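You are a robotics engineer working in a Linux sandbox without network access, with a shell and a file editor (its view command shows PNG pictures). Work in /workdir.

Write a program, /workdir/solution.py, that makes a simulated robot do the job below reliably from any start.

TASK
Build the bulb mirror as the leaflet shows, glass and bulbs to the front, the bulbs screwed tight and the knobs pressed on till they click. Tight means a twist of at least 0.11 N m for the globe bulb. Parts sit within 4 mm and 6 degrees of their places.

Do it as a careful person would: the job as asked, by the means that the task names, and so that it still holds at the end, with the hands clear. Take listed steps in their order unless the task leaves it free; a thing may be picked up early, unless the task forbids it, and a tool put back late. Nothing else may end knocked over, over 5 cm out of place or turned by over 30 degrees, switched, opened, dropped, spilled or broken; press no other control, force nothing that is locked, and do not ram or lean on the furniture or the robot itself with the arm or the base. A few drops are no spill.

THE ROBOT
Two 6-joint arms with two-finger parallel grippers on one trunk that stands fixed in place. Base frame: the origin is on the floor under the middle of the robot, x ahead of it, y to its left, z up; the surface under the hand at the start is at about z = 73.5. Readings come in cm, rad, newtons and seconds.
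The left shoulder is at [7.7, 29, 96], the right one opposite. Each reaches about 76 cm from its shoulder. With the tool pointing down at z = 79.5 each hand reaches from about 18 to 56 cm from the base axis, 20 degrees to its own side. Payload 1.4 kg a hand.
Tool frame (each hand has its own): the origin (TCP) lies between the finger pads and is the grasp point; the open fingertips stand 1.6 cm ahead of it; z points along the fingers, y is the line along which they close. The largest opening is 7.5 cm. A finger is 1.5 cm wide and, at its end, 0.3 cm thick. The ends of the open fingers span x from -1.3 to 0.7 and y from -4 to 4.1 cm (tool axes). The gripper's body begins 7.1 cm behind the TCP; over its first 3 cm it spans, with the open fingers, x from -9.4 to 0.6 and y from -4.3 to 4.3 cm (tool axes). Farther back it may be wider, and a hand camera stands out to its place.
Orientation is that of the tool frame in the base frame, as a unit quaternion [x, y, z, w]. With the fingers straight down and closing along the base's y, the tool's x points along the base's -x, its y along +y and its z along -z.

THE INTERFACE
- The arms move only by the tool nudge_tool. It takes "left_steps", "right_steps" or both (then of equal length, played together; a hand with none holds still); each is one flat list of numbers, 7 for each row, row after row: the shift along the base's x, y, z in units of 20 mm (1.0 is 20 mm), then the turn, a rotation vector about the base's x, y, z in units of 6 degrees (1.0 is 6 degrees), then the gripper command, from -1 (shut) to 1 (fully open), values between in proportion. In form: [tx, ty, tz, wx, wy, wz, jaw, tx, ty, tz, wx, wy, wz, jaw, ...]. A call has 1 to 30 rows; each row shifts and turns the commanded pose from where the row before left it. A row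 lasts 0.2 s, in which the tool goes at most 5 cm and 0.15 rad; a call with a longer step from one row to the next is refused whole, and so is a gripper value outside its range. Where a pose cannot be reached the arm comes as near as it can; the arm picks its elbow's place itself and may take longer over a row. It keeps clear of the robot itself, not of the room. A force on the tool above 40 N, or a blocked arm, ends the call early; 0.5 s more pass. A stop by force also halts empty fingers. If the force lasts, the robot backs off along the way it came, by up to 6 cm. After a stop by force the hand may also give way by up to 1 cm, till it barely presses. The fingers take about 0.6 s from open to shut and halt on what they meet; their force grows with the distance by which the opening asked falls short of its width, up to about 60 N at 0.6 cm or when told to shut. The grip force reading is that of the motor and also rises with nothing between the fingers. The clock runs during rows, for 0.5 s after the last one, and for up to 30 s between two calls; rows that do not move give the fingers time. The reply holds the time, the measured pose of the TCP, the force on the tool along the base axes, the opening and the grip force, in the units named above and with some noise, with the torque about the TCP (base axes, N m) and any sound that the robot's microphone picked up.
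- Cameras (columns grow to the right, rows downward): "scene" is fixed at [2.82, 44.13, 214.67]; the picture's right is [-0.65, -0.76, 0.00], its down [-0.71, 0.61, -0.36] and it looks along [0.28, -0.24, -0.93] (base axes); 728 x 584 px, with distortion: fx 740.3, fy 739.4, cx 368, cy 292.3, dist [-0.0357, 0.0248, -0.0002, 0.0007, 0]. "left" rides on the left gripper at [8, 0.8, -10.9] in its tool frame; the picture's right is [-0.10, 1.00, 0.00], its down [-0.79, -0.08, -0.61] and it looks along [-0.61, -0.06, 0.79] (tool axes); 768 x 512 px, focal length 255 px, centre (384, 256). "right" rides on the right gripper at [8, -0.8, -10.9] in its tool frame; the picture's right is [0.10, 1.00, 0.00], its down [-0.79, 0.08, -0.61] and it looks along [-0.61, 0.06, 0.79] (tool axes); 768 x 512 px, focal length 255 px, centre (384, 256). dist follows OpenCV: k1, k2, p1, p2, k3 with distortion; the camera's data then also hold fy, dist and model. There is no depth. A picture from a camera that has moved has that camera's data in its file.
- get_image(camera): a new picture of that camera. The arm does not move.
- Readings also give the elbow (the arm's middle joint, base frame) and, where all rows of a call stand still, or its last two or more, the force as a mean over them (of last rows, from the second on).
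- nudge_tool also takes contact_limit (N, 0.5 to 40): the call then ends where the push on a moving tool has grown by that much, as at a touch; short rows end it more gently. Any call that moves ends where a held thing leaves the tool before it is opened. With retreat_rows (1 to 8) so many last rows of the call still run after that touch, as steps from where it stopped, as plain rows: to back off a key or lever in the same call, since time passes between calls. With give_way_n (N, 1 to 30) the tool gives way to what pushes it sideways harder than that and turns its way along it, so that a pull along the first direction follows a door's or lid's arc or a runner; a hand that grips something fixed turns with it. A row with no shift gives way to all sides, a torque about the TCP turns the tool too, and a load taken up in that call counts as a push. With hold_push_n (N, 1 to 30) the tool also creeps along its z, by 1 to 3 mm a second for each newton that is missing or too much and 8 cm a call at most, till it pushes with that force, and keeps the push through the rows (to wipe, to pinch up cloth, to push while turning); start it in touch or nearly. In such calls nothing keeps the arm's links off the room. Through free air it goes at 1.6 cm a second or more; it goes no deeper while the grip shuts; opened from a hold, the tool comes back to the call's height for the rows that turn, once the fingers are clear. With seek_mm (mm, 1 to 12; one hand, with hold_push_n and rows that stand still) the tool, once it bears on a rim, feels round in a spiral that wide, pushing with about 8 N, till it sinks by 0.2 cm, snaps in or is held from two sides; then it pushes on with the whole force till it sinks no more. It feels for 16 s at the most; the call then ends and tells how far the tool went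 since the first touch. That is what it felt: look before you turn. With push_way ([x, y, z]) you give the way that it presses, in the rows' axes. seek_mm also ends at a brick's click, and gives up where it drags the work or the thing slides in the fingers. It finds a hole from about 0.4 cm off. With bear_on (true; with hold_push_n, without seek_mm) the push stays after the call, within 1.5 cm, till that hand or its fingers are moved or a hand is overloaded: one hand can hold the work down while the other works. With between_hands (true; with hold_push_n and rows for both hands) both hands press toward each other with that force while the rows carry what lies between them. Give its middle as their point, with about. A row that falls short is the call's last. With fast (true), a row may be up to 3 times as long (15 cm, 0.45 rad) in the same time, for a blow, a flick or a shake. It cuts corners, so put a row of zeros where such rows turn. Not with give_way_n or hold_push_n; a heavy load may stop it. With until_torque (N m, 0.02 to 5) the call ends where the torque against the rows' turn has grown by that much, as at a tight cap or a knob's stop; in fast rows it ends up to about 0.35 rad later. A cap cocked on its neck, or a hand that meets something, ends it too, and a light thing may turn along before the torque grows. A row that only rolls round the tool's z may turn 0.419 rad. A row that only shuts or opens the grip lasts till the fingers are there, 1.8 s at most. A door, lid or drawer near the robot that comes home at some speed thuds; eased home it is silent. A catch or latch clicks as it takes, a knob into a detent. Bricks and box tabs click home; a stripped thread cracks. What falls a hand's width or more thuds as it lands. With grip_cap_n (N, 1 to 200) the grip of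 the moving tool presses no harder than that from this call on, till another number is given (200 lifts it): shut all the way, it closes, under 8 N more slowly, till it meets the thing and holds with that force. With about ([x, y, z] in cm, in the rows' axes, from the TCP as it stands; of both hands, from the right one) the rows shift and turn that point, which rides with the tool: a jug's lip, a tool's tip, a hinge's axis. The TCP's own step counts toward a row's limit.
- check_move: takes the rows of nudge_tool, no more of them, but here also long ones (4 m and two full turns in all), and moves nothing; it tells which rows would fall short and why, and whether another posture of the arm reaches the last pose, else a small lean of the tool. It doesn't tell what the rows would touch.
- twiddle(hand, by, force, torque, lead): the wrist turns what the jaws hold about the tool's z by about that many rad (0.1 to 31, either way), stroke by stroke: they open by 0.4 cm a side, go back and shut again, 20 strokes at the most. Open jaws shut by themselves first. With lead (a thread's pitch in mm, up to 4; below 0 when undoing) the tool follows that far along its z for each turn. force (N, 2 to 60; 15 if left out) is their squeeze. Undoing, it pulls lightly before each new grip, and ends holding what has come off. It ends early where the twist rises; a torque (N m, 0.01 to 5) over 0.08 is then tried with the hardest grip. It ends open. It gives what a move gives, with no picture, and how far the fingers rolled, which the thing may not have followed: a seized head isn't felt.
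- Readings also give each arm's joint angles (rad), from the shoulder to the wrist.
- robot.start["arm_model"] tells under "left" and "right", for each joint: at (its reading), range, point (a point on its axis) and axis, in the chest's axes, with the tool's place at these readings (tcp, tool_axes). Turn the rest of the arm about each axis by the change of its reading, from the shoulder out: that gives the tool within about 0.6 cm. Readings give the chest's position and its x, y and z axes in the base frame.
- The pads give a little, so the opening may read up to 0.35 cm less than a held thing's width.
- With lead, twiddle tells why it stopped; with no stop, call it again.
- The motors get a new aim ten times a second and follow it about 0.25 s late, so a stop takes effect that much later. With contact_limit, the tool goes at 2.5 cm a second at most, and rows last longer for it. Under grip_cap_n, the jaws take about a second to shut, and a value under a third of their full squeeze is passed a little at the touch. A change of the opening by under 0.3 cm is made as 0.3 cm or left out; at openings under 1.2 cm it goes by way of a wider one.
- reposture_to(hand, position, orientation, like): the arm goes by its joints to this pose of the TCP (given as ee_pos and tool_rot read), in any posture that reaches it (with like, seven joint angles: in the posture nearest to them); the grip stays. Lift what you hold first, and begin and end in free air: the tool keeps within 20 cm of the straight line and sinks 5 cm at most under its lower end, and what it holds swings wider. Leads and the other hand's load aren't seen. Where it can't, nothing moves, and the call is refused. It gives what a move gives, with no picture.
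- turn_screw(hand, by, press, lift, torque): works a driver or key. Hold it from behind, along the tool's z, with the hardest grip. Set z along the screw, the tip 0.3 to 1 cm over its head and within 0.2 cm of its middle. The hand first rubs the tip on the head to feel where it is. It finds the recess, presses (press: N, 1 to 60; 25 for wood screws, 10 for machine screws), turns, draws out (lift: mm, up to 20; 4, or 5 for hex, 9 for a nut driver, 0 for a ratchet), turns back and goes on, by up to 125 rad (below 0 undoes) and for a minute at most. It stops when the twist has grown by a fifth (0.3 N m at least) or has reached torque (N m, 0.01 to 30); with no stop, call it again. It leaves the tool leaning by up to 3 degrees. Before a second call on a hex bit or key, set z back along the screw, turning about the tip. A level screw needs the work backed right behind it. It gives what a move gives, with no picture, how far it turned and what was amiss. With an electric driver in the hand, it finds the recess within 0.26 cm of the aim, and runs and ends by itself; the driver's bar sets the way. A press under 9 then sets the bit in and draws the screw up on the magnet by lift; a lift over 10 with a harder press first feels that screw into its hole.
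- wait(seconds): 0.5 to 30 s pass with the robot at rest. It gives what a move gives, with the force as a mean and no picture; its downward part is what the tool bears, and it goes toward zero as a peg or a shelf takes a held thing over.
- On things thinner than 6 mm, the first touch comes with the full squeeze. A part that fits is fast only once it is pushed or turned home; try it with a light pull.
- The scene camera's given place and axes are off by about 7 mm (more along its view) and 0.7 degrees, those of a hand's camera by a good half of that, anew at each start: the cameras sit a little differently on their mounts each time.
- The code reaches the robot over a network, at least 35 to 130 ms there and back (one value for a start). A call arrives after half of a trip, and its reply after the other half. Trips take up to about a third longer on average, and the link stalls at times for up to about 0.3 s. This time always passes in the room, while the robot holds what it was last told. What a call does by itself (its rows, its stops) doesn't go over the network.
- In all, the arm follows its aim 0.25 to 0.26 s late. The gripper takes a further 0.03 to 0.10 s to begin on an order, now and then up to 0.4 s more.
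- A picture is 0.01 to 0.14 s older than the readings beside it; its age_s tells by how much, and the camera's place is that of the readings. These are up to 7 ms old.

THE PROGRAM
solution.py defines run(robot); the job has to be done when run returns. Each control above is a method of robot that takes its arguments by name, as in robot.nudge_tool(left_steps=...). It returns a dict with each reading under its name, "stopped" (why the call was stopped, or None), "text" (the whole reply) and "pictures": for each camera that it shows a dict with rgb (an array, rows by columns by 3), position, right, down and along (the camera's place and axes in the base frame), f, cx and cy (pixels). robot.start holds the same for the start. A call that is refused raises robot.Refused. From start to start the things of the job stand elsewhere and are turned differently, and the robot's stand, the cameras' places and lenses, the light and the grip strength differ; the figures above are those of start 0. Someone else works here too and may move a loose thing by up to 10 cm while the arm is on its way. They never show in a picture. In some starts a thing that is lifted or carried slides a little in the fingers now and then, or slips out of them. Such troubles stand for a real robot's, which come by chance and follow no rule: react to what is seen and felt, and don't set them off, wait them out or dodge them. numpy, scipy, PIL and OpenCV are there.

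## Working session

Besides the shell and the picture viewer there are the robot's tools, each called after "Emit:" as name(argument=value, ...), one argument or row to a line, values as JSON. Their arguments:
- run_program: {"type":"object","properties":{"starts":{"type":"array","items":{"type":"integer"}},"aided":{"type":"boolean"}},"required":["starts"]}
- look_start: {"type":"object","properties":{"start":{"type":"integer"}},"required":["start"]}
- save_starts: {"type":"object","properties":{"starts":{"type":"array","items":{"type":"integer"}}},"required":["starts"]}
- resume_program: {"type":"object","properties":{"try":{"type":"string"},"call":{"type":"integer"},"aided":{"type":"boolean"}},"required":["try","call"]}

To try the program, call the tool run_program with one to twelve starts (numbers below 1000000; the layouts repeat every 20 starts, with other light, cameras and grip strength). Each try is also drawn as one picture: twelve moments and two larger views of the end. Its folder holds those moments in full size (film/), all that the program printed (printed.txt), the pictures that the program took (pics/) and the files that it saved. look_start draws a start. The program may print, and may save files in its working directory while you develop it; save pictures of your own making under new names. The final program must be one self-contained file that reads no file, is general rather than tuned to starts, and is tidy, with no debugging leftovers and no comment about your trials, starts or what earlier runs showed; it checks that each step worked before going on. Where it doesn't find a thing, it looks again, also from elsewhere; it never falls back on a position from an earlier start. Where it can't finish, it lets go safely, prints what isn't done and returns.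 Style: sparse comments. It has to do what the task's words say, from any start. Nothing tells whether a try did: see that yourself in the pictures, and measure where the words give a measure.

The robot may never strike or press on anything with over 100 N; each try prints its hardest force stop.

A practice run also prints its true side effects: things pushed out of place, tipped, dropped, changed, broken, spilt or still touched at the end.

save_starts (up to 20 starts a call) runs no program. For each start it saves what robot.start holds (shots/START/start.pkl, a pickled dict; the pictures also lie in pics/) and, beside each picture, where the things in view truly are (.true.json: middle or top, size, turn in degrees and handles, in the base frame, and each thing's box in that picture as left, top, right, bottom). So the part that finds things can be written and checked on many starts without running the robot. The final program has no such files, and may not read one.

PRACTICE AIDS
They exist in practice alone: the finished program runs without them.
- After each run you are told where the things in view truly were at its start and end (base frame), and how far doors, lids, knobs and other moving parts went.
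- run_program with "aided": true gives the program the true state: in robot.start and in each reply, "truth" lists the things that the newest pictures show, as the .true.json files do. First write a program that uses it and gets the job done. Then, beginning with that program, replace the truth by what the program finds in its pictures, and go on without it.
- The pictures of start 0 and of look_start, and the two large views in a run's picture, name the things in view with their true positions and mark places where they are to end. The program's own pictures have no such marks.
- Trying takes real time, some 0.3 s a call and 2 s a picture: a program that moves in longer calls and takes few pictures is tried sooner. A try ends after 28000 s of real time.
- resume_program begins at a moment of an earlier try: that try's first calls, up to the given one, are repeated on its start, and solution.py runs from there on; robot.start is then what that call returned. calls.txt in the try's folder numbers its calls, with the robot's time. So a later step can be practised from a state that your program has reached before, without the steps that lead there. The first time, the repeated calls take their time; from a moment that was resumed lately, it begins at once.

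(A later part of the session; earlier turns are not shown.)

View /workdir/v/a.png

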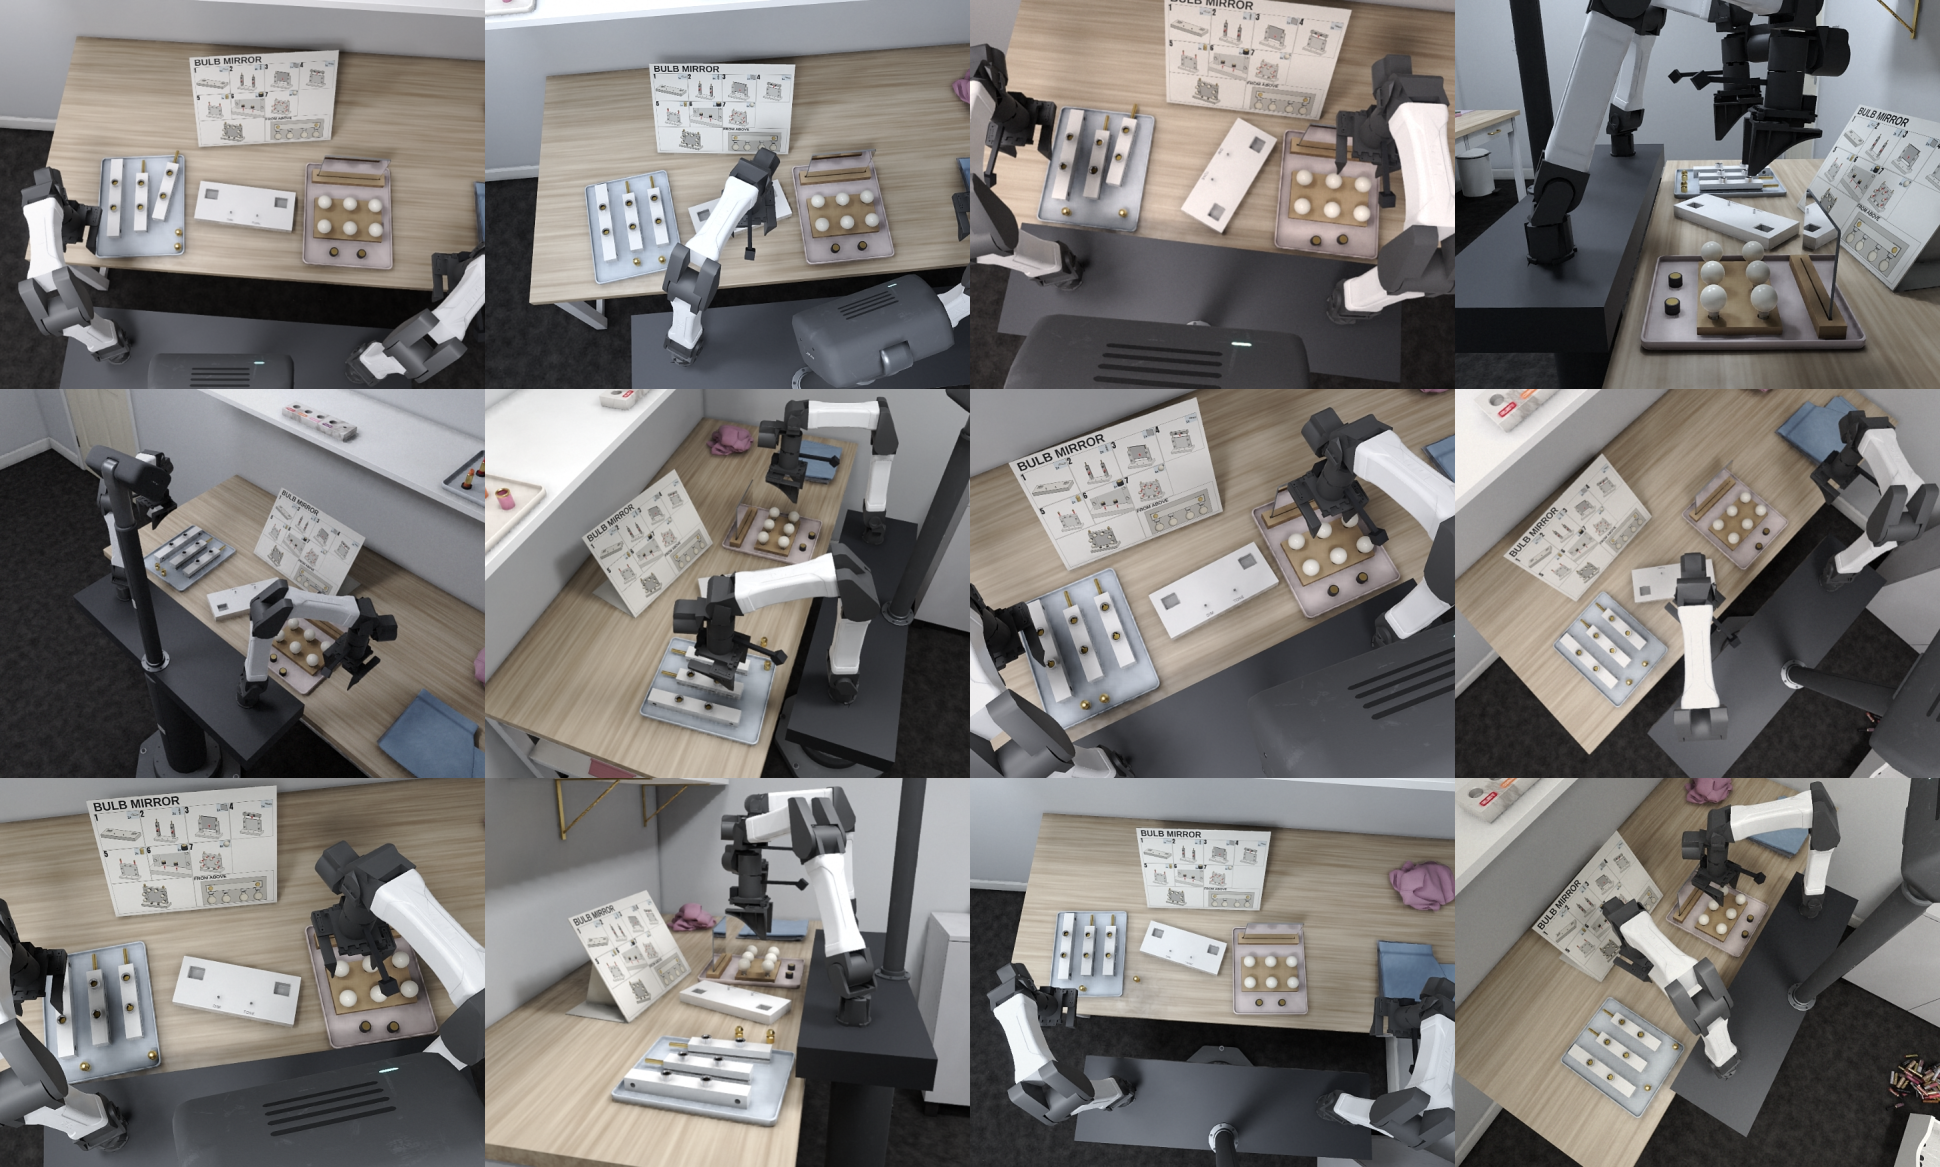

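```bash
cd /workdir; mkdir -p dev; cat > dev/kin.py <<'EOF'
import numpy as np, pickle
from scipy.spatial.transform import Rotation as Rot
def load(i): return pickle.load(open(f'/workdir/shots/{i}/start.pkl','rb'))
def zero_model(am):
    at=np.array(am['at']); P=np.array(am['point'],float); A=np.array(am['axis'],float)
    tcp=np.array(am['tcp'],float); Rt=np.array(am['tool_axes']).T
    q0=np.array([0,0,0,np.pi/2,0,np.pi/2,0])
    for j in range(7):
        if j==2: continue
        R=Rot.from_rotvec(A[j]/np.linalg.norm(A[j])*(q0[j]-at[j])).as_matrix()
        for k in range(j+1,7):
            P[k]=P[j]+R@(P[k]-P[j]); A[k]=R@A[k]
        tcp=P[j]+R@(tcp-P[j]); Rt=R@Rt
    return P,A,tcp,Rt
if __name__=='__main__':
    np.set_printoptions(precision=3,suppress=True)
    for i in (0,5,11):
        d=load(i)
        for h in ('left','right'):
            P,A,t,R=zero_model(d['arm_model'][h]); print(i,h,d['chest position']); print(np.hstack([P,A])); print(t,R.T.ravel())
EOF
python3 dev/kin.py
```

```text
0 left [0.0, -0.01, 95.99]
[[ 6.    30.    -4.09   0.     0.    -1.   ]
 [ 8.001 29.999  0.     0.     1.     0.   ]
 [ 8.001 29.999  0.     0.     0.     0.   ]
 [ 7.998 29.992 26.404  0.     1.     0.   ]
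 [32.503 29.996 32.399  0.     1.     0.   ]
 [39.898 30.003 36.348 -0.    -0.     1.   ]
 [43.433 30.001 32.396 -1.     0.    -0.   ]]
[56.534 29.997 27.999] [ 0.  0. -1.  0.  1.  0.  1. -0.  0.]
0 right [0.0, -0.01, 95.99]
[[  6.    -30.     -4.09    0.      0.      1.   ]
 [  7.999 -29.994   0.      0.      1.      0.   ]
 [  7.999 -29.994   0.      0.      0.      0.   ]
 [  8.008 -29.999  26.397   0.      1.     -0.   ]
 [ 32.505 -30.003  32.399   0.      1.     -0.   ]
 [ 39.912 -30.007  36.343  -0.      0.     -1.   ]
 [ 43.435 -30.006  32.392   1.     -0.     -0.   ]]
[ 56.533 -30.002  27.992] [-0.  0. -1.  0.  1.  0.  1. -0. -0.]
5 left [-0.01, -0.01, 96.0]
[[ 6.    30.    -4.09   0.     0.    -1.   ]
 [ 7.997 29.996  0.     0.     1.     0.   ]
 [ 7.997 29.996  0.     0.     0.     0.   ]
 [ 8.002 29.997 26.396  0.     1.     0.   ]
 [32.497 29.992 32.404  0.     1.    -0.   ]
 [39.904 29.998 36.359  0.     0.     1.   ]
 [43.428 29.999 32.412 -1.    -0.    -0.   ]]
[56.528 29.993 28.006] [-0. -0. -1.  0.  1. -0.  1.  0.  0.]
5 right [-0.01, -0.01, 96.0]
[[  6.    -30.     -4.09    0.      0.      1.   ]
 [  7.997 -30.      0.      0.      1.      0.   ]
 [  7.997 -30.      0.      0.      0.      0.   ]
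 [  7.997 -29.997  26.395   0.      1.      0.   ]
 [ 32.498 -30.004  32.404   0.      1.     -0.   ]
 [ 39.9   -30.004  36.357  -0.      0.     -1.   ]
 [ 43.428 -29.999  32.407   1.      0.     -0.   ]]
[ 56.527 -30.001  28.002] [-0. -0. -1.  0.  1. -0.  1.  0. -0.]
11 left [-0.01, 0.01, 96.0]
[[ 6.    30.    -4.09   0.     0.    -1.   ]
 [ 7.995 29.996  0.    -0.     1.     0.   ]
 [ 7.995 29.996  0.     0.     0.     0.   ]
 [ 8.003 29.994 26.399 -0.     1.     0.   ]
 [32.503 29.999 32.4   -0.     1.     0.   ]
 [39.903 29.998 36.35  -0.    -0.     1.   ]
 [43.433 29.997 32.401 -1.    -0.    -0.   ]]
[56.529 30.004 27.996] [ 0. -0. -1. -0.  1. -0.  1.  0.  0.]
11 right [-0.01, 0.01, 96.0]
[[  6.    -30.     -4.09    0.      0.      1.   ]
 [  7.999 -29.999   0.      0.      1.      0.   ]
 [  7.999 -29.999   0.      0.      0.      0.   ]
 [  7.998 -29.995  26.395   0.      1.      0.   ]
 [ 32.496 -30.003  32.407   0.      1.      0.   ]
 [ 39.903 -30.004  36.363   0.     -0.     -1.   ]
 [ 43.426 -30.005  32.414   1.     -0.      0.   ]]
[ 56.528 -30.006  28.009] [ 0. -0. -1.  0.  1. -0.  1. -0.  0.]
```

```bash
cd /workdir; cat > solution.py <<'EOF'
import numpy as np
from scipy.spatial.transform import Rotation as Rot
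np.set_printoptions(precision=3,suppress=True)
def Rdown(yaw=0,pitch=0):
    return (Rot.from_euler('z',yaw,degrees=True)*Rot.from_euler('y',-pitch,degrees=True)*Rot.from_quat([0,1,0,0]))
def run(robot):
    st={'r':robot.start}
    def show(r,h):
        print(h,r['time_s'],r[h+'_ee_pos'],Rot.from_quat(r[h+'_tool_rot']).as_rotvec(degrees=True),r[h+'_force'],r[h+'_joint angles'],r['stopped'],list(r['pictures']))
    def go(h,p,R,jaw=1):
        r=st['r']
        p0=np.array(r[h+'_ee_pos']); R0=Rot.from_quat(r[h+'_tool_rot'])
        d=np.array(p)-p0; w=(R*R0.inv()).as_rotvec()
        n=int(max(np.linalg.norm(d)/2.5,np.linalg.norm(w)/0.1))+1
        row=list(d/n/2)+list(np.degrees(w)/n/6)+[jaw]
        r=robot.nudge_tool(**{h+'_steps':row*n}); st['r']=r
        print('goal',p,R.as_rotvec(degrees=True)); show(r,h)
        return r
    r=go('left',[40,10,104],Rdown(0,0))
    print(r['text']); print(r.keys())
    for k in range(3):
        r=robot.nudge_tool(left_steps=[0,0,0,0,0,0,1]); st['r']=r; show(r,'left')
    for k in range(4):
        r=robot.nudge_tool(left_steps=[0.1,0,0,0,0,0,1]); st['r']=r; show(r,'left')
    r=robot.get_image(camera='left'); print(r['text'],r.keys())
    go('left',[55,15,98],Rdown(0,70)); robot.get_image(camera='left')
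    go('left',[62,22,96],Rdown(0,80)); robot.get_image(camera='left')
    go('left',[62,10,96],Rdown(0,80)); robot.get_image(camera='left')
    go('left',[58,15,90],Rdown(0,80)); robot.get_image(camera='left')
    print(robot.check_move(left_steps=[10,0,0,0,0,0,1,10,0,0,0,0,0,1]))
EOF
```

```text
(no output)
```

Emit:
run_program(
  starts=[0],
  aided=true,
)

```text
start 0: the program ran to its end; ended at 15 s after 18 calls; force stops 0; side effects: none; picture: runs/002_start0/film.png
truly, at the start (base frame, cm): mirror base middle [46.1, 18.8, 75.5], turned -171.0 degrees; mirror post middle [47.1, 51.2, 76.0], turned -91.0 degrees; mirror post middle [49.9, 42.7, 76.0], turned -91.0 degrees; mirror top rail middle [49.5, 58.3, 76.0], turned -1.0 degrees; gold finial middle [38.4, 33.4, 75.1], turned 14.0 degrees; gold finial middle [34.2, 40.7, 75.5], turned 17.0 degrees; mirror pane middle [57.4, -16.3, 82.1], turned -97.0 degrees; globe bulb middle [41.4, -7.0, 77.3], turned -97.0 degrees; globe bulb middle [40.5, -14.4, 77.3], turned -97.0 degrees; globe bulb middle [39.7, -21.7, 77.3], turned -97.0 degrees; globe bulb middle [48.8, -7.9, 77.3], turned -97.0 degrees; globe bulb middle [48.0, -15.2, 77.3], turned -97.0 degrees; globe bulb middle [47.1, -22.6, 77.3], turned -97.0 degrees; control knob middle [34.5, -9.6, 74.8], turned -97.0 degrees; control knob middle [33.6, -17.6, 74.8], turned -97.0 degrees; folded shorts middle [44.4, -69.5, 75.9], turned -89.0 degrees
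truly, at the end (base frame, cm): mirror base middle [46.1, 18.8, 75.5], turned -171.0 degrees; mirror post middle [47.1, 51.2, 76.0], turned -91.0 degrees; mirror post middle [49.9, 42.7, 76.0], turned -91.0 degrees; mirror top rail middle [49.5, 58.3, 76.0], turned -1.0 degrees; gold finial middle [38.4, 33.4, 75.1], turned 14.0 degrees; gold finial middle [34.2, 40.7, 75.5], turned 17.0 degrees; mirror pane middle [57.4, -16.3, 82.1], turned -97.0 degrees; globe bulb middle [41.4, -7.0, 77.3], turned -97.0 degrees; globe bulb middle [40.5, -14.4, 77.3], turned -97.0 degrees; globe bulb middle [39.7, -21.7, 77.3], turned -97.0 degrees; globe bulb middle [48.8, -7.9, 77.3], turned -97.0 degrees; globe bulb middle [48.0, -15.2, 77.3], turned -97.0 degrees; globe bulb middle [47.1, -22.6, 77.3], turned -97.0 degrees; control knob middle [34.5, -9.6, 74.8], turned -97.0 degrees; control knob middle [33.6, -17.6, 74.8], turned -97.0 degrees; mirror leaflet middle [79.3, 19.7, 86.8], turned -82.0 degrees
e []
{'stopped': None, 'text': 'left hand would fall short: row 2 (row 2: the arm is stretched; short by 17.7 cm and 0.0 rad; no clear posture reaches the last pose from here)', 'left hand would fall short': 'row 2 (row 2: the arm is stretched; short by 17.7 cm and 0.0 rad; no clear posture reaches the last pose from here)', 'truth': [{'name': 'mirror base', 'centre': [46.1, 18.8, 75.5], 'size': [29.0, 12.0, 4.1], 'yaw': -171.0, 'tilt': 0, 'foot_top_z': [73.5, 77.6]}, {'name': 'mirror post', 'centre': [47.1, 51.2, 76.0], 'size': [3.6, 23.1, 4.3], 'yaw': -91.0, 'tilt': 0, 'foot_top_z': [73.9, 78.2]}, {'name': 'mirror post', 'centre': [49.9, 42.7, 76.0], 'size': [3.6, 23.1, 4.3], 'yaw': -91.0, 'tilt': 0, 'foot_top_z': [73.9, 78.2]}, {'name': 'mirror top rail', 'centre': [49.5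, 58.3, 76.0], 'size': [24.6, 3.6, 4.3], 'yaw': -1.0, 'tilt': 0, 'foot_top_z': [73.9, 78.2]}, {'name': 'gold finial', 'centre': [38.4, 33.4, 75.1], 'size': [2.1, 2.1, 3.3], 'yaw': 14.0, 'tilt': 0, 'foot_top_z': [73.5, 76.8]}, {'name': 'gold finial', 'centre': [34.2, 40.7, 75.5], 'size': [2.1, 2.1, 3.3], 'yaw': 17.0, 'tilt': 0, 'foot_top_z': [73.9, 77.2]}, {'name': 'mirror pane', 'centre': [57.4, -16.3, 82.1], 'size': [18.4, 0.4, 15.9], 'yaw': -97.0, 'tilt': 0, 'foot_top_z': [74.2, 90.1]}, {'name': 'globe bulb', 'centre': [41.4, -7.0, 77.3], 'size': [4.0, 4.0, 6.4], 'yaw': -97.0, 'tilt': 0, 'foot_top_z': [74.1, 80.4]}, {'name': 'globe bulb', 'centre': [40.5, -14.4, 77.3], 'size': [4.0, 4.0, 6.4], 'yaw': -97.0, 'tilt': 0, 'foot_top_z': [74.1, 80.4]}, {'name': 'globe bulb', 'centre': [39.7, -21.7, 77.3], 'size': [4.0, 4.0, 6.4], 'yaw': -97.0, 'tilt': 0, 'foot_top_z': [74.1, 80.4]}, {'name': 'globe bulb', 'centre': [48.8, -7.9, 77.3], 'size': [4.0, 4.0, 6.4], 'yaw': -97.0, 'tilt': 0, 'foot_top_z': [74.1, 80.4]}, {'name': 'globe bulb', 'centre': [48.0, -15.2, 77.3], 'size': [4.0, 4.0, 6.4], 'yaw': -97.0, 'tilt': 0, 'foot_top_z': [74.1, 80.4]}, {'name': 'globe bulb', 'centre': [47.1, -22.6, 77.3], 'size': [4.0, 4.0, 6.4], 'yaw': -97.0, 'tilt': 0, 'foot_top_z': [74.1, 80.4]}, {'name': 'control knob', 'centre': [34.5, -9.6, 74.8], 'size': [2.5, 2.5, 1.8], 'yaw': -97.0, 'tilt': 0, 'foot_top_z': [73.9, 75.7]}, {'name': 'control knob', 'centre': [33.6, -17.6, 74.8], 'size': [2.5, 2.5, 1.8], 'yaw': -97.0, 'tilt': 0, 'foot_top_z': [73.9, 75.7]}, {'name': 'mirror leaflet', 'centre': [79.3, 19.7, 86.8], 'size': [42.0, 19.3, 26.5], 'yaw': -82.0, 'tilt': 0, 'foot_top_z': [73.5, 100.0]}], 'pictures': {}}
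```

```bash
cd /workdir; ls runs/002_start0 runs/002_start0/*/; cut -c1-900 runs/002_start0/printed.txt | head -60; cat runs/002_start0/calls.txt | cut -c1-200
```

```text
runs/002_start0:
calls.txt
film
film.png
pics
printed.txt
solution.py

runs/002_start0/film/:
00_0s.png
01_0s.png
02_6s.png
03_6s.png
04_6s.png
05_6s.png
06_11s.png
07_11s.png
08_11s.png
09_11s.png
10_15s.png
11_15s.png

runs/002_start0/pics/:
000_left.json
000_left.png
000_right.json
000_right.png
000_scene.json
000_scene.png
010_left.json
010_left.png
012_left.json
012_left.png
015_left.json
015_left.png
017_left.json
017_left.png
019_left.json
019_left.png
goal [40, 10, 104] [  0. 180.   0.]
left 1.2 [34.41, 12.47, 101.57] [  0.179 179.307  -1.434] [-2.8, 0.0, -1.3] [0.487, 0.393, 0.0, 1.206, 1.524, 1.564, 0.487] None []
time_s: 1.2
left_ee_pos: [34.41, 12.47, 101.57]
left_tool_rot: [0.001, 1.0, -0.008, 0.006]
left_force: [-2.8, 0.0, -1.3]
left_torque: [0.01, -0.02, 0.02]
left_finger_gap: 7.51
left_grip_force: 0.1
left_joint angles: [0.487, 0.393, 0.0, 1.206, 1.524, 1.564, 0.487]
left_elbow: [16.7, 24.31, 120.41]
left hand out of reach, approached as far as the arm can: row 3 (row 3: joint 4 at its end (1 is at the shoulder); short by 2.2 cm and 0.0 rad)
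right_ee_pos: [27.78, -43.6, 96.27]
right_tool_rot: [0.004, 1.0, -0.002, -0.005]
right_force: [-0.5, -1.2, -0.5]
right_torque: [-0.01, 0.0, -0.01]
right_finger_gap: 7.51
right_grip_force: 0.1
right_joint angles: [-0.476, 0.098, 0.0, 1.794, 1.258, 1.578, -0.468]
right_elbow: [10.11, -32.1, 122.3]
left joints allow a turn about the tool's z of: [2.618, -1.571]
chest position: [0.0, -0.01, 95.99]
chest axes: [[1.0, 0.0, 0.0], [0.0, 1.0, 0.0], [0.0, 0.0, 1.0]]
dict_keys(['stopped', 'text', 'time_s', 'left_ee_pos', 'left_tool_rot', 'left_force', 'left_torque', 'left_finger_gap', 'left_grip_force', 'left_joint angles', 'left_elbow', 'left hand out of reach, approached as far as the arm can', 'right_ee_pos', 'right_tool_rot', 'right_force', 'right_torque', 'right_finger_gap', 'right_grip_force', 'right_joint angles', 'right_elbow', "left joints allow a turn about the tool's z of", 'chest position', 'chest axes', 'truth', 'pictures'])
left 1.9 [34.33, 12.51, 101.59] [  0.18  179.537  -1.257] [-1.8, 0.9, -0.4] [0.487, 0.394, 0.0, 1.206, 1.527, 1.564, 0.487] None []
left 2.7 [34.34, 12.51, 101.59] [  0.18  179.537  -1.257] [-1.5, 0.6, -0.5] [0.487, 0.394, 0.0, 1.206, 1.527, 1.564, 0.487] None []
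left 3.5 [34.34, 12.51, 101.59] [  0.18  179.537  -1.257] [-1.8, 0.2, -1.6] [0.487, 0.394, 0.0, 1.206, 1.527, 1.564, 0.487] None []
left 4.2 [34.54, 12.51, 101.49] [  0.18  179.538  -1.077] [-2.5, -0.1, -2.1] [0.485, 0.401, 0.0, 1.199, 1.527, 1.564, 0.483] None []
left 5.0 [34.8, 12.42, 101.47] [  0.18  179.537  -1.257] [-2.4, 0.9, -1.4] [0.483, 0.412, 0.0, 1.187, 1.529, 1.564, 0.482] None []
left 5.9 [34.93, 12.54, 101.39] [ -0.18  179.538  -1.077] [0.4, -0.7, 0.1] [0.48, 0.415, 0.0, 1.185, 1.529, 1.564, 0.482] None []
left 6.7 [35.07, 12.56, 101.45] [  0.    179.308  -1.255] [-3.0, 0.7, -1.0] [0.476, 0.417, 0.0, 1.176, 1.529, 1.564, 0.478] None []
taken dict_keys(['stopped', 'text', 'taken', 'truth', 'pictures'])
goal [55, 15, 98] [  0. 110.   0.]
left 9.9 [54.47, 14.75, 97.4] [  0.271 113.001   0.406] [-0.1, -0.4, 0.4] [0.414, 0.248, 0.0, 1.995, -0.237, 1.953, 0.162] None []
goal [62, 22, 96] [  0. 100.   0.]
left 11.5 [62.11, 22.22, 96.12] [-1.042 99.242  0.521] [-2.5, 0.8, 0.8] [0.195, 0.464, 0.0, 1.997, -0.724, 1.78, 0.04] None []
goal [62, 10, 96] [  0. 100.   0.]
left 13.1 [62.55, 9.54, 97.18] [ 1.425 96.887 -1.295] [-1.8, 0.6, 0.1] [0.457, 0.585, 0.0, 1.791, -0.672, 1.993, 0.056] None []
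goal [58, 15, 90] [  0. 100.   0.]
left 14.7 [57.9, 15.48, 88.94] [  0.    102.653   2.103] [-0.2, 0.4, -0.6] [0.389, 0.578, 0.0, 2.117, -0.887, 1.974, 0.07] None []
{'stopped': None, 'text': 'left hand would fall short: row 2 (row 2: the arm is stretched; short by 17.7 cm and 0.0 rad; no clear posture reaches the last pose from here)', 'left hand would fall short': 'row 2 (row 2: the arm is stretched; short by 17.7 cm and 0.0 rad; no clear posture reaches the last pose from here)', 'truth': [{'name': 'mirror base', 'centre': [46.1, 18.8, 75.5], 'size': [29.0, 12.0, 4.1], 'yaw': -171.0, 'tilt': 0, 'foot_top_z': [73.5, 77.6]}, {'name': 'mirror post', 'centre': [47.1, 51.2, 76.0], 'size': [3.6, 23.1, 4.3], 'yaw': -91.0, 'tilt': 0, 'foot_top_z': [73.9, 78.2]}, {'name': 'mirror post', 'centre': [49.9, 42.7, 76.0], 'size': [3.6, 23.1, 4.3], 'yaw': -91.0, 'tilt': 0, 'foot_top_z': [73.9, 78.2]}, {'name': 'mirror top rail', 'centre': [49.5, 58.3, 76.0], 'size': [24.6, 3.6, 4.3], 'yaw': -1.0, 'tilt': 0, 'foot_top_z': [73.9, 78.2]}, {'name': 'gold finial', 'ce
1 1.2 s nudge_tool
2 1.9 s nudge_tool
3 2.7 s nudge_tool
4 3.5 s nudge_tool
5 4.2 s nudge_tool
6 5.0 s nudge_tool
7 5.9 s nudge_tool
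8 6.7 s nudge_tool
9 6.7 s get_image
10 9.9 s nudge_tool
11 9.9 s get_image
12 11.5 s nudge_tool
13 11.5 s get_image
14 13.1 s nudge_tool
15 13.1 s get_image
16 14.7 s nudge_tool
17 14.7 s get_image
18 14.8 s check_move
```

```bash
cd /workdir; python3 -c "
import cv2,numpy as np
a=[cv2.imread(f'runs/002_start0/pics/{k}_left.png') for k in ('012','015','017','019')]
cv2.imwrite('v/a.png',np.vstack([np.hstack(a[:2]),np.hstack(a[2:])]))
"
```

```text
(no output)
```

View /workdir/v/a.png

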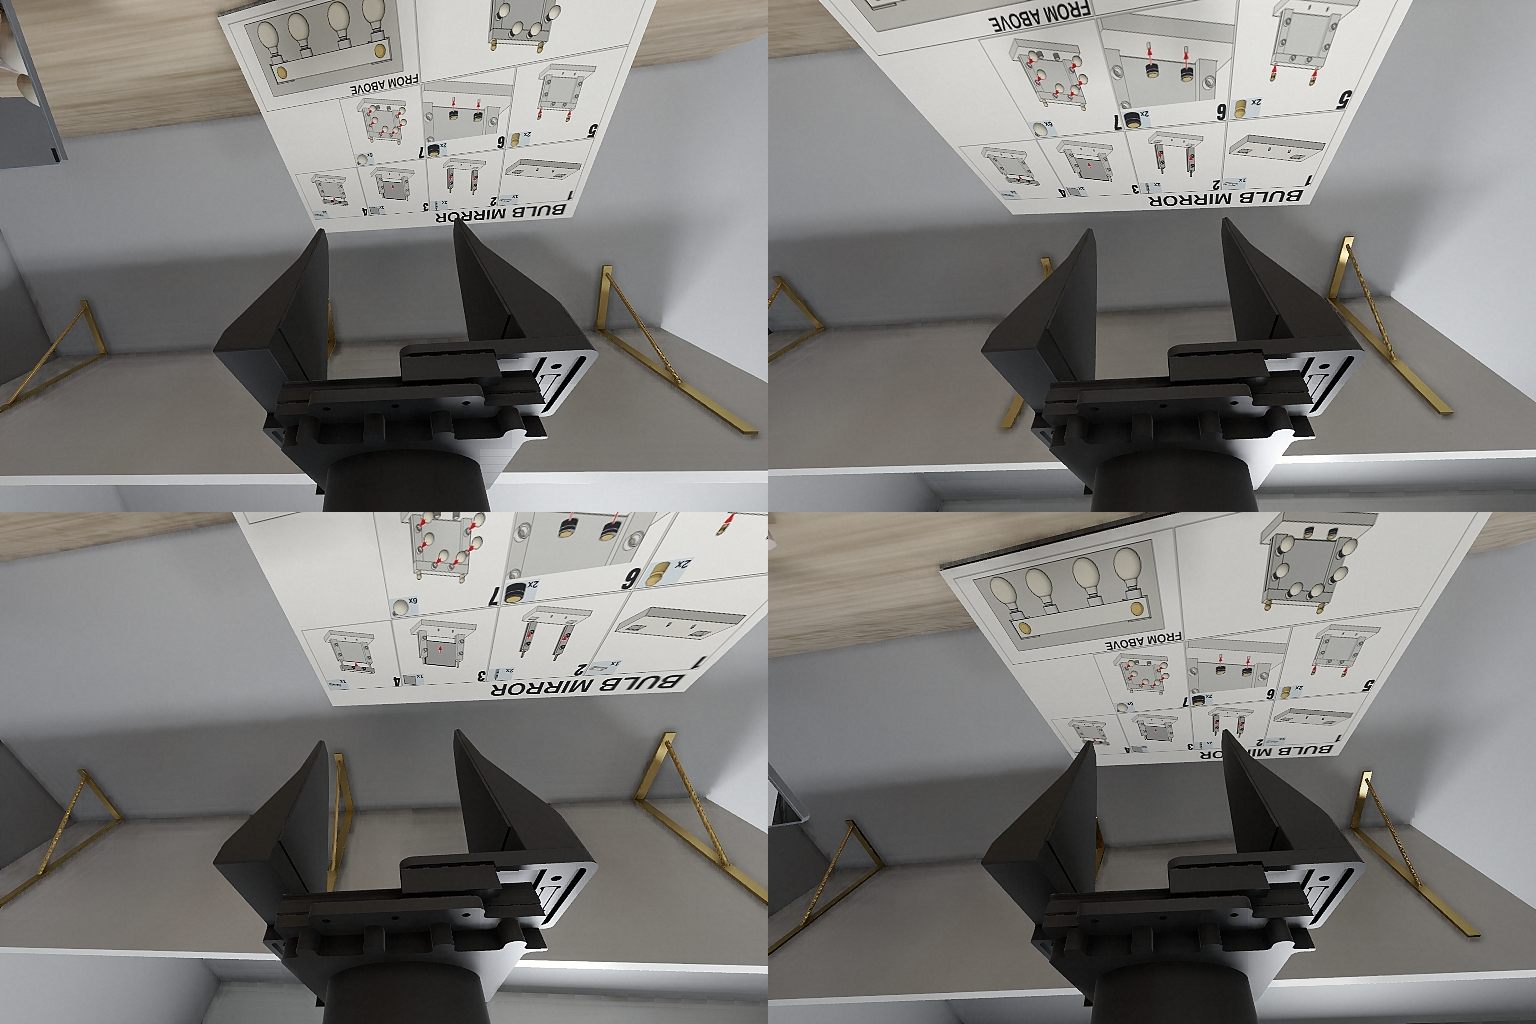

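View /workdir/runs/002_start0/film.png

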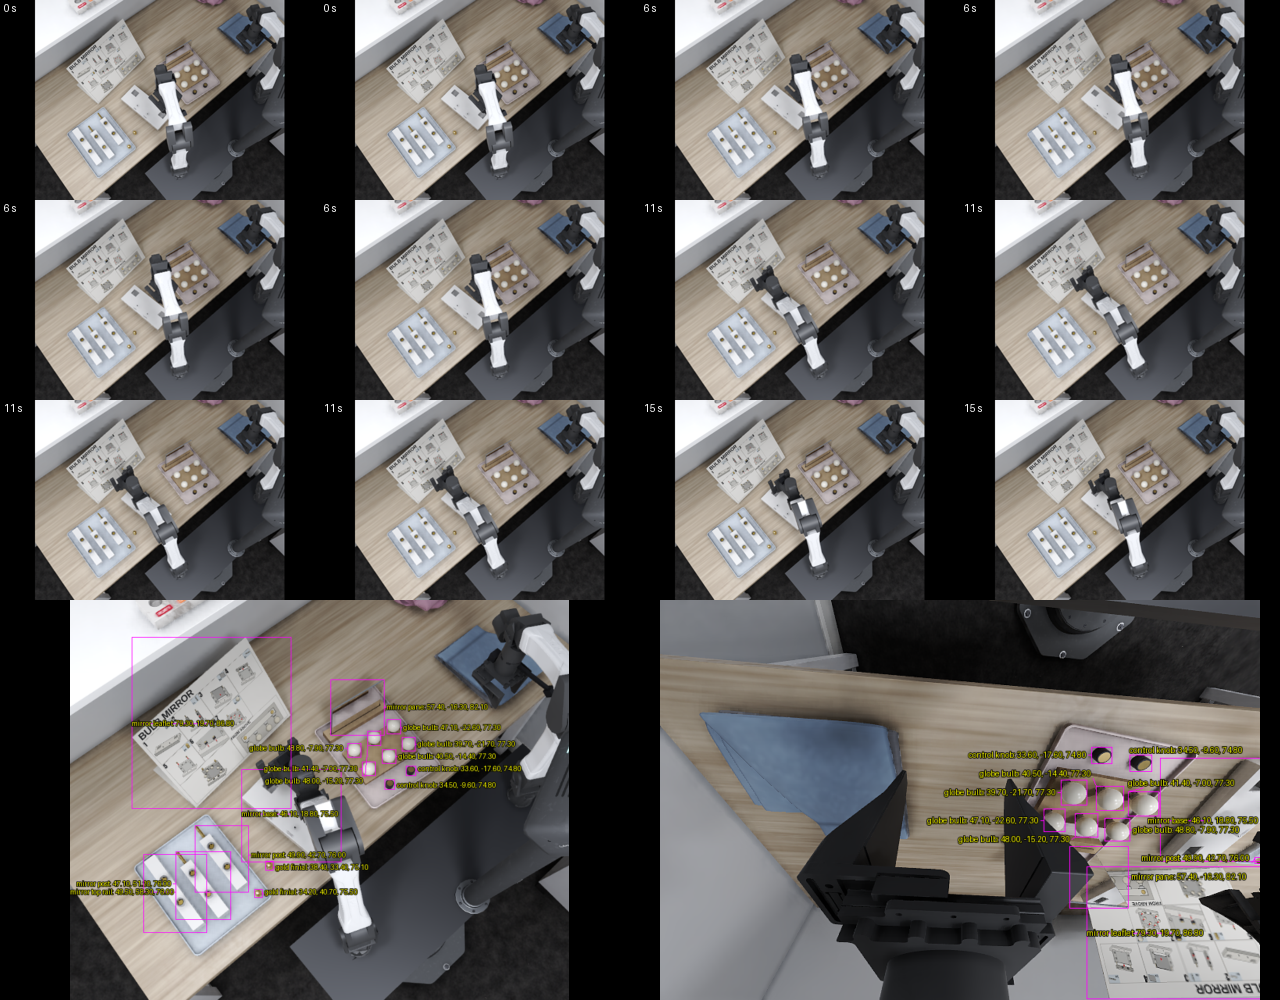

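```bash
cd /workdir; python3 -c "
import cv2,numpy as np
a=cv2.imread('runs/002_start0/pics/017_left.png')[0:200,230:768][::-1,::-1]
b=cv2.imread('runs/002_start0/pics/019_left.png')[0:250,170:708][::-1,::-1]
cv2.imwrite('v/a.png',cv2.resize(np.vstack([a,b]),None,fx=2.8,fy=2.8,interpolation=cv2.INTER_CUBIC))
"
```

```text
(no output)
```

View /workdir/v/a.png

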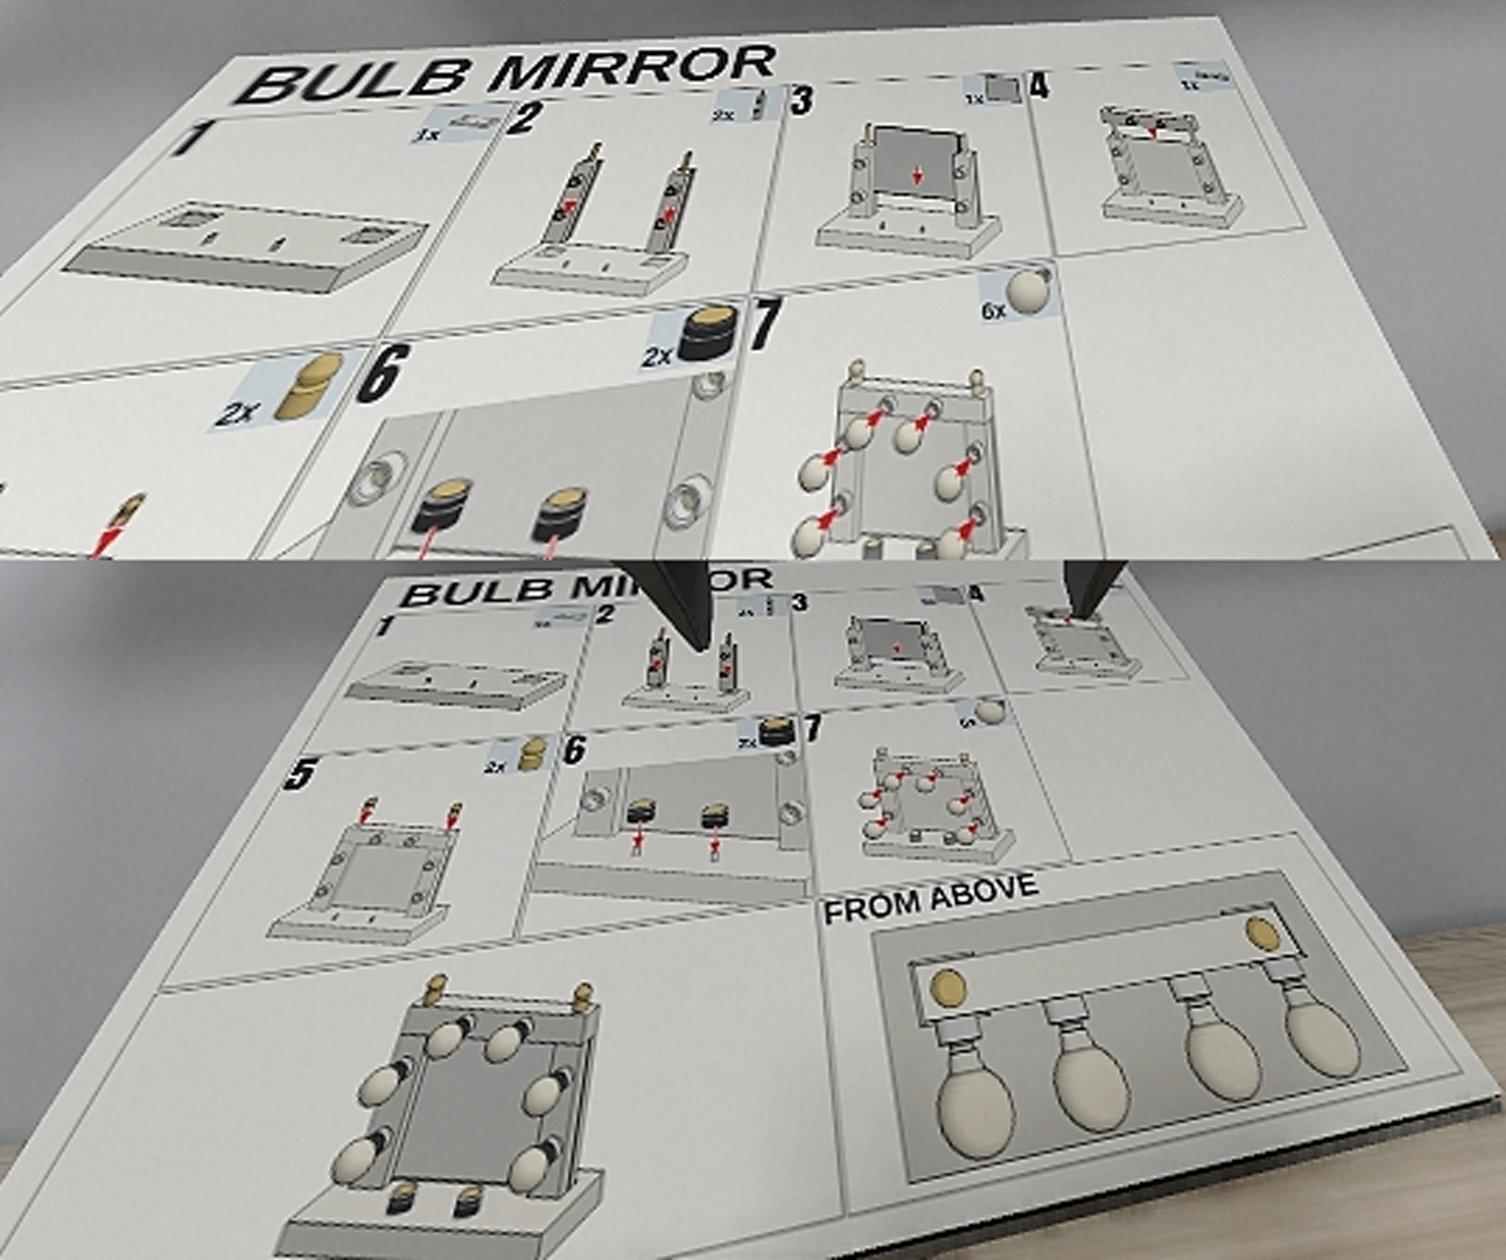

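```bash
cd /workdir; cat > dev/base0.py <<'EOF'
import pickle
import numpy as np, cv2
from scipy.spatial.transform import Rotation as Rot
np.set_printoptions(precision=3,suppress=True,linewidth=200)
def rx(a): c,s=np.cos(a),np.sin(a); return np.array([[1,0,0],[0,c,-s],[0,s,c]])
def ry(a): c,s=np.cos(a),np.sin(a); return np.array([[c,0,s],[0,1,0],[-s,0,c]])
def rz(a): c,s=np.cos(a),np.sin(a); return np.array([[c,-s,0],[s,c,0],[0,0,1]])
def expm(w): return cv2.Rodrigues(np.asarray(w,float))[0]
def logm(R): return Rot.from_matrix(R).as_rotvec()
def pose(R=None,p=(0,0,0)):
    T=np.eye(4)
    if R is not None: T[:3,:3]=R
    T[:3,3]=p; return T
def inv(T): return pose(T[:3,:3].T,-T[:3,:3].T@T[:3,3])
D=np.pi/180
R0=np.array([[0,0,1.],[0,1,0],[-1,0,0]])
SIDE={'left':1,'right':-1}
LO=np.array([-2.583,-1.536,0.035,-1.536,0.035,-2.059]); HI=np.array([3.019,2.059,3.054,1.536,3.107,2.059])
L1=26.4; L2=np.hypot(24.5,6); A2=np.arctan2(6,24.5)
def chain(h,q):
    s=SIDE[h]
    T1=pose(rz(-s*q[0]),(6,30*s,96))
    T2=T1@pose(ry(q[1]),(2,0,0))
    T3=T2@pose(ry(q[2]-np.pi/2),(0,0,L1))
    T4=T3@pose(ry(q[3]),(24.5,0,6))
    T5=T4@pose(rz(s*(q[4]-np.pi/2)),(7.4,0,0))
    T6=T5@pose(rx(-s*q[5]))
    return [T1,T2,T3,T4,T5,T6,T6@pose(R0,(16.63,0,-4.4))]
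def fk(h,q): return chain(h,q)[-1]
def ik(h,T):
    s=SIDE[h]; R=T[:3,:3]
    W=T[:3,3]-16.63*R[:,2]-4.4*R[:,0]-(6,30*s,96)
    a=np.arctan2(W[1],W[0]); M=rz(-a)@R@R0.T
    phi=np.arcsin(np.clip(M[1,0],-1,1)); th=np.arctan2(-M[2,0],M[0,0]); psi=np.arctan2(-M[1,2],M[1,1])
    x=np.hypot(W[0],W[1])-2-7.4*np.cos(th); z=W[2]+7.4*np.sin(th); d=np.hypot(x,z)
    if d>L1+L2-1e-6 or d<3: return None
    q2=np.pi/2-np.arctan2(z,x)-np.arccos((L1*L1+d*d-L2*L2)/(2*L1*d))
    q3=np.pi-np.arccos((L1*L1+L2*L2-d*d)/(2*L1*L2))+A2
    q4=th-q2-q3+np.pi/2
    return np.array([-s*a,q2,q3,(q4+np.pi)%(2*np.pi)-np.pi,s*phi+np.pi/2,-s*psi])
def margin(q): return -9 if q is None else min((q-LO).min(),(HI-q).min())
DOWN=np.diag([-1.,1,-1])
def tool(p,yaw=0,pitch=0,roll=0): return pose(rz(yaw*D)@ry(-pitch*D)@DOWN@rz(roll*D),p)
class Bot:
    def __init__(s,robot):
        s.robot=robot; s.r=robot.start; s.log=[]; s.n=0
        s.cmd={h:s.T(h) for h in SIDE}; s.jaw={h:1. for h in SIDE}
    def q(s,h): return np.delete(s.r[h+'_joint angles'],2)
    def T(s,h): return pose(Rot.from_quat(s.r[h+'_tool_rot']).as_matrix(),s.r[h+'_ee_pos'])
    def note(s,kind,r,**k):
        s.log.append(dict(kind=kind,r={a:b for a,b in r.items() if a!='pictures'},cmd={h:s.cmd[h].copy() for h in SIDE},**k))
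    def save(s): pickle.dump(s.log,open('log.pkl','wb'))
    def path(s,h,Ts,jaw=None,**k):
        if jaw is not None: s.jaw[h]=jaw
        for i in range(0,len(Ts),30):
            rows=[]
            for T in Ts[i:i+30]:
                c=s.cmd[h]
                rows+=list((T[:3,3]-c[:3,3])/2)+list(logm(T[:3,:3]@c[:3,:3].T)/D/6)+[s.jaw[h]]; s.cmd[h]=T
            s.r=s.robot.nudge_tool(**{h+'_steps':[float(x) for x in rows]},**k); s.note('move',s.r,h=h)
            ex=[l for l in s.r['text'].split('\n') if not l.startswith(('time_s','left_','right_','chest','left joints','right joints'))]
            if ex or s.r['stopped']: print('   !',s.r['stopped'],ex)
            if s.r['stopped']: break
        return s.r
    def line(s,h,T,step=2.5,rstep=0.12,**k):
        c=s.cmd[h]; d=T[:3,3]-c[:3,3]; w=logm(T[:3,:3]@c[:3,:3].T)
        n=int(max(np.linalg.norm(d)/step,np.linalg.norm(w)/rstep))+1
        return s.path(h,[pose(expm(w*i/n)@c[:3,:3],c[:3,3]+d*i/n) for i in range(1,n+1)],**k)
    def jmove(s,h,T,**k):
        a=ik(h,s.cmd[h]); b=ik(h,T)
        if margin(b)<0: print('UNREACH',T[:3,3],b); return None
        Ts=[fk(h,a+(b-a)*i/100) for i in range(1,101)]; out=[]; c=s.cmd[h]
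        for i,t in enumerate(Ts):
            if np.linalg.norm(t[:3,3]-c[:3,3])>3 or np.linalg.norm(logm(t[:3,:3]@c[:3,:3].T))>0.1 or i==99: out.append(t); c=t
        return s.path(h,out,**k)
    def err(s,h):
        T=s.T(h); c=s.cmd[h]
        return T[:3,3]-c[:3,3],logm(T[:3,:3]@c[:3,:3].T)/D
    def show(s,h,tag=''):
        e=s.err(h); print(tag,h,s.r['time_s'],s.r[h+'_ee_pos'],'e',*e,'F',s.r[h+'_force'],s.r[h+'_torque'],'gap',s.r[h+'_finger_gap'],s.r[h+'_grip_force'])
    def pic(s,c,tag=''):
        r=s.robot.get_image(camera=c); p=r['pictures'][c]; s.n+=1
        cv2.imwrite(f'p{s.n:03d}.png',p['rgb'][:,:,::-1])
        s.note('pic',r,cam=c,n=s.n,tag=tag,data={a:b for a,b in p.items() if a!='rgb'},state={a:b for a,b in s.r.items() if a not in('pictures','truth','text')})
        s.truth=r.get('truth'); return p
    def grip(s,h,gap,**k):
        return s.path(h,[s.cmd[h]],jaw=gap/3.75-1,**k)
EOF
cat > dev/e1.py <<'EOF'
def run(robot):
    b=Bot(robot)
    L=[((40,20,95),0,0),((52,20,85),0,0),((42,20,85),0,0),((52,20,92),0,30),((50,20,92),-40,45,0),((50,20,90),0,60),((48,22,92),60,0),((46,20,92),-80,0),
       ((45,35,90),0,0),((40,42,82),0,0),((55,46,84),0,0),((48,50,84),0,0),((48,50,84),90,0),((48,40,84),90,20),((52,50,84),-70,10),((40,50,84),0,-30),((48,48,88),0,45),((40,45,98),0,10)]
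    for a in L:
        if b.jmove('left',tool(*a)) is None: continue
        b.show('left'); b.pic('left')
    Rr=[((40,-20,97),0,0),((42,-16,88),0,0),((38,-14,86),0,0),((44,-14,88),0,30),((46,-14,96),30,45),((44,-10,90),70,10),((44,-16,90),-60,0),((42,-16,96),0,20),((44,5,95),45,20),((46,12,90),50,45),((46,12,86),50,60),((44,5,92),50,45,60),((44,5,92),50,45,-60),((36,-10,98),0,0)]
    for a in Rr:
        if b.jmove('right',tool(*a)) is None: continue
        b.show('right'); b.pic('right')
    b.pic('scene')
    b.save()
EOF
cat dev/base0.py dev/e1.py > solution.py; python3 - <<'EOF'
import sys; sys.path.insert(0,'dev')
from base0 import *
d=pickle.load(open('shots/0/start.pkl','rb'))
for h in SIDE:
    q=np.delete(d[h+'_joint angles'],2); T=fk(h,q); print(T[:3,3],d[h+'_ee_pos'],ik(h,T)-q)
for z in (76,85,95,100,105,110):
  print(z,[ (p,[x for x in range(20,80) if margin(ik('left',tool((x,30,z),0,p)))>0.03][::1][:1]+[x for x in range(20,90) if margin(ik('left',tool((x,30,z),0,p)))>0.03][-1:]) for p in (-45,-30,0,15,30,45,60,75,90)])
EOF
```

```text
[ 30.354  13.977 100.038] [30.36, 13.97, 100.02] [ 0.  0. -0.  0.  0.  0.]
[ 27.8   -43.577  96.25 ] [27.79, -43.59, 96.28] [-0. -0. -0.  0.  0. -0.]
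76 [(-45, [20, 33]), (-30, [20, 41]), (0, [20, 55]), (15, [20, 61]), (30, [25, 67]), (45, [32, 73]), (60, [38, 78]), (75, [53, 80]), (90, [65, 81])]
85 [(-45, [20, 28]), (-30, [20, 36]), (0, [20, 53]), (15, [20, 59]), (30, [20, 66]), (45, [20, 72]), (60, [35, 78]), (75, [41, 81]), (90, [60, 83])]
95 [(-45, []), (-30, []), (0, [20, 47]), (15, [20, 55]), (30, [20, 62]), (45, [20, 69]), (60, [22, 76]), (75, [28, 80]), (90, [41, 83])]
100 [(-45, []), (-30, []), (0, [20, 40]), (15, [20, 52]), (30, [20, 60]), (45, [20, 67]), (60, [20, 74]), (75, [26, 79]), (90, [36, 82])]
105 [(-45, []), (-30, []), (0, []), (15, [20, 46]), (30, [20, 56]), (45, [20, 64]), (60, [20, 71]), (75, [22, 77]), (90, [29, 81])]
110 [(-45, []), (-30, []), (0, []), (15, []), (30, [20, 51]), (45, [20, 60]), (60, [20, 68]), (75, [21, 75]), (90, [25, 80])]
```

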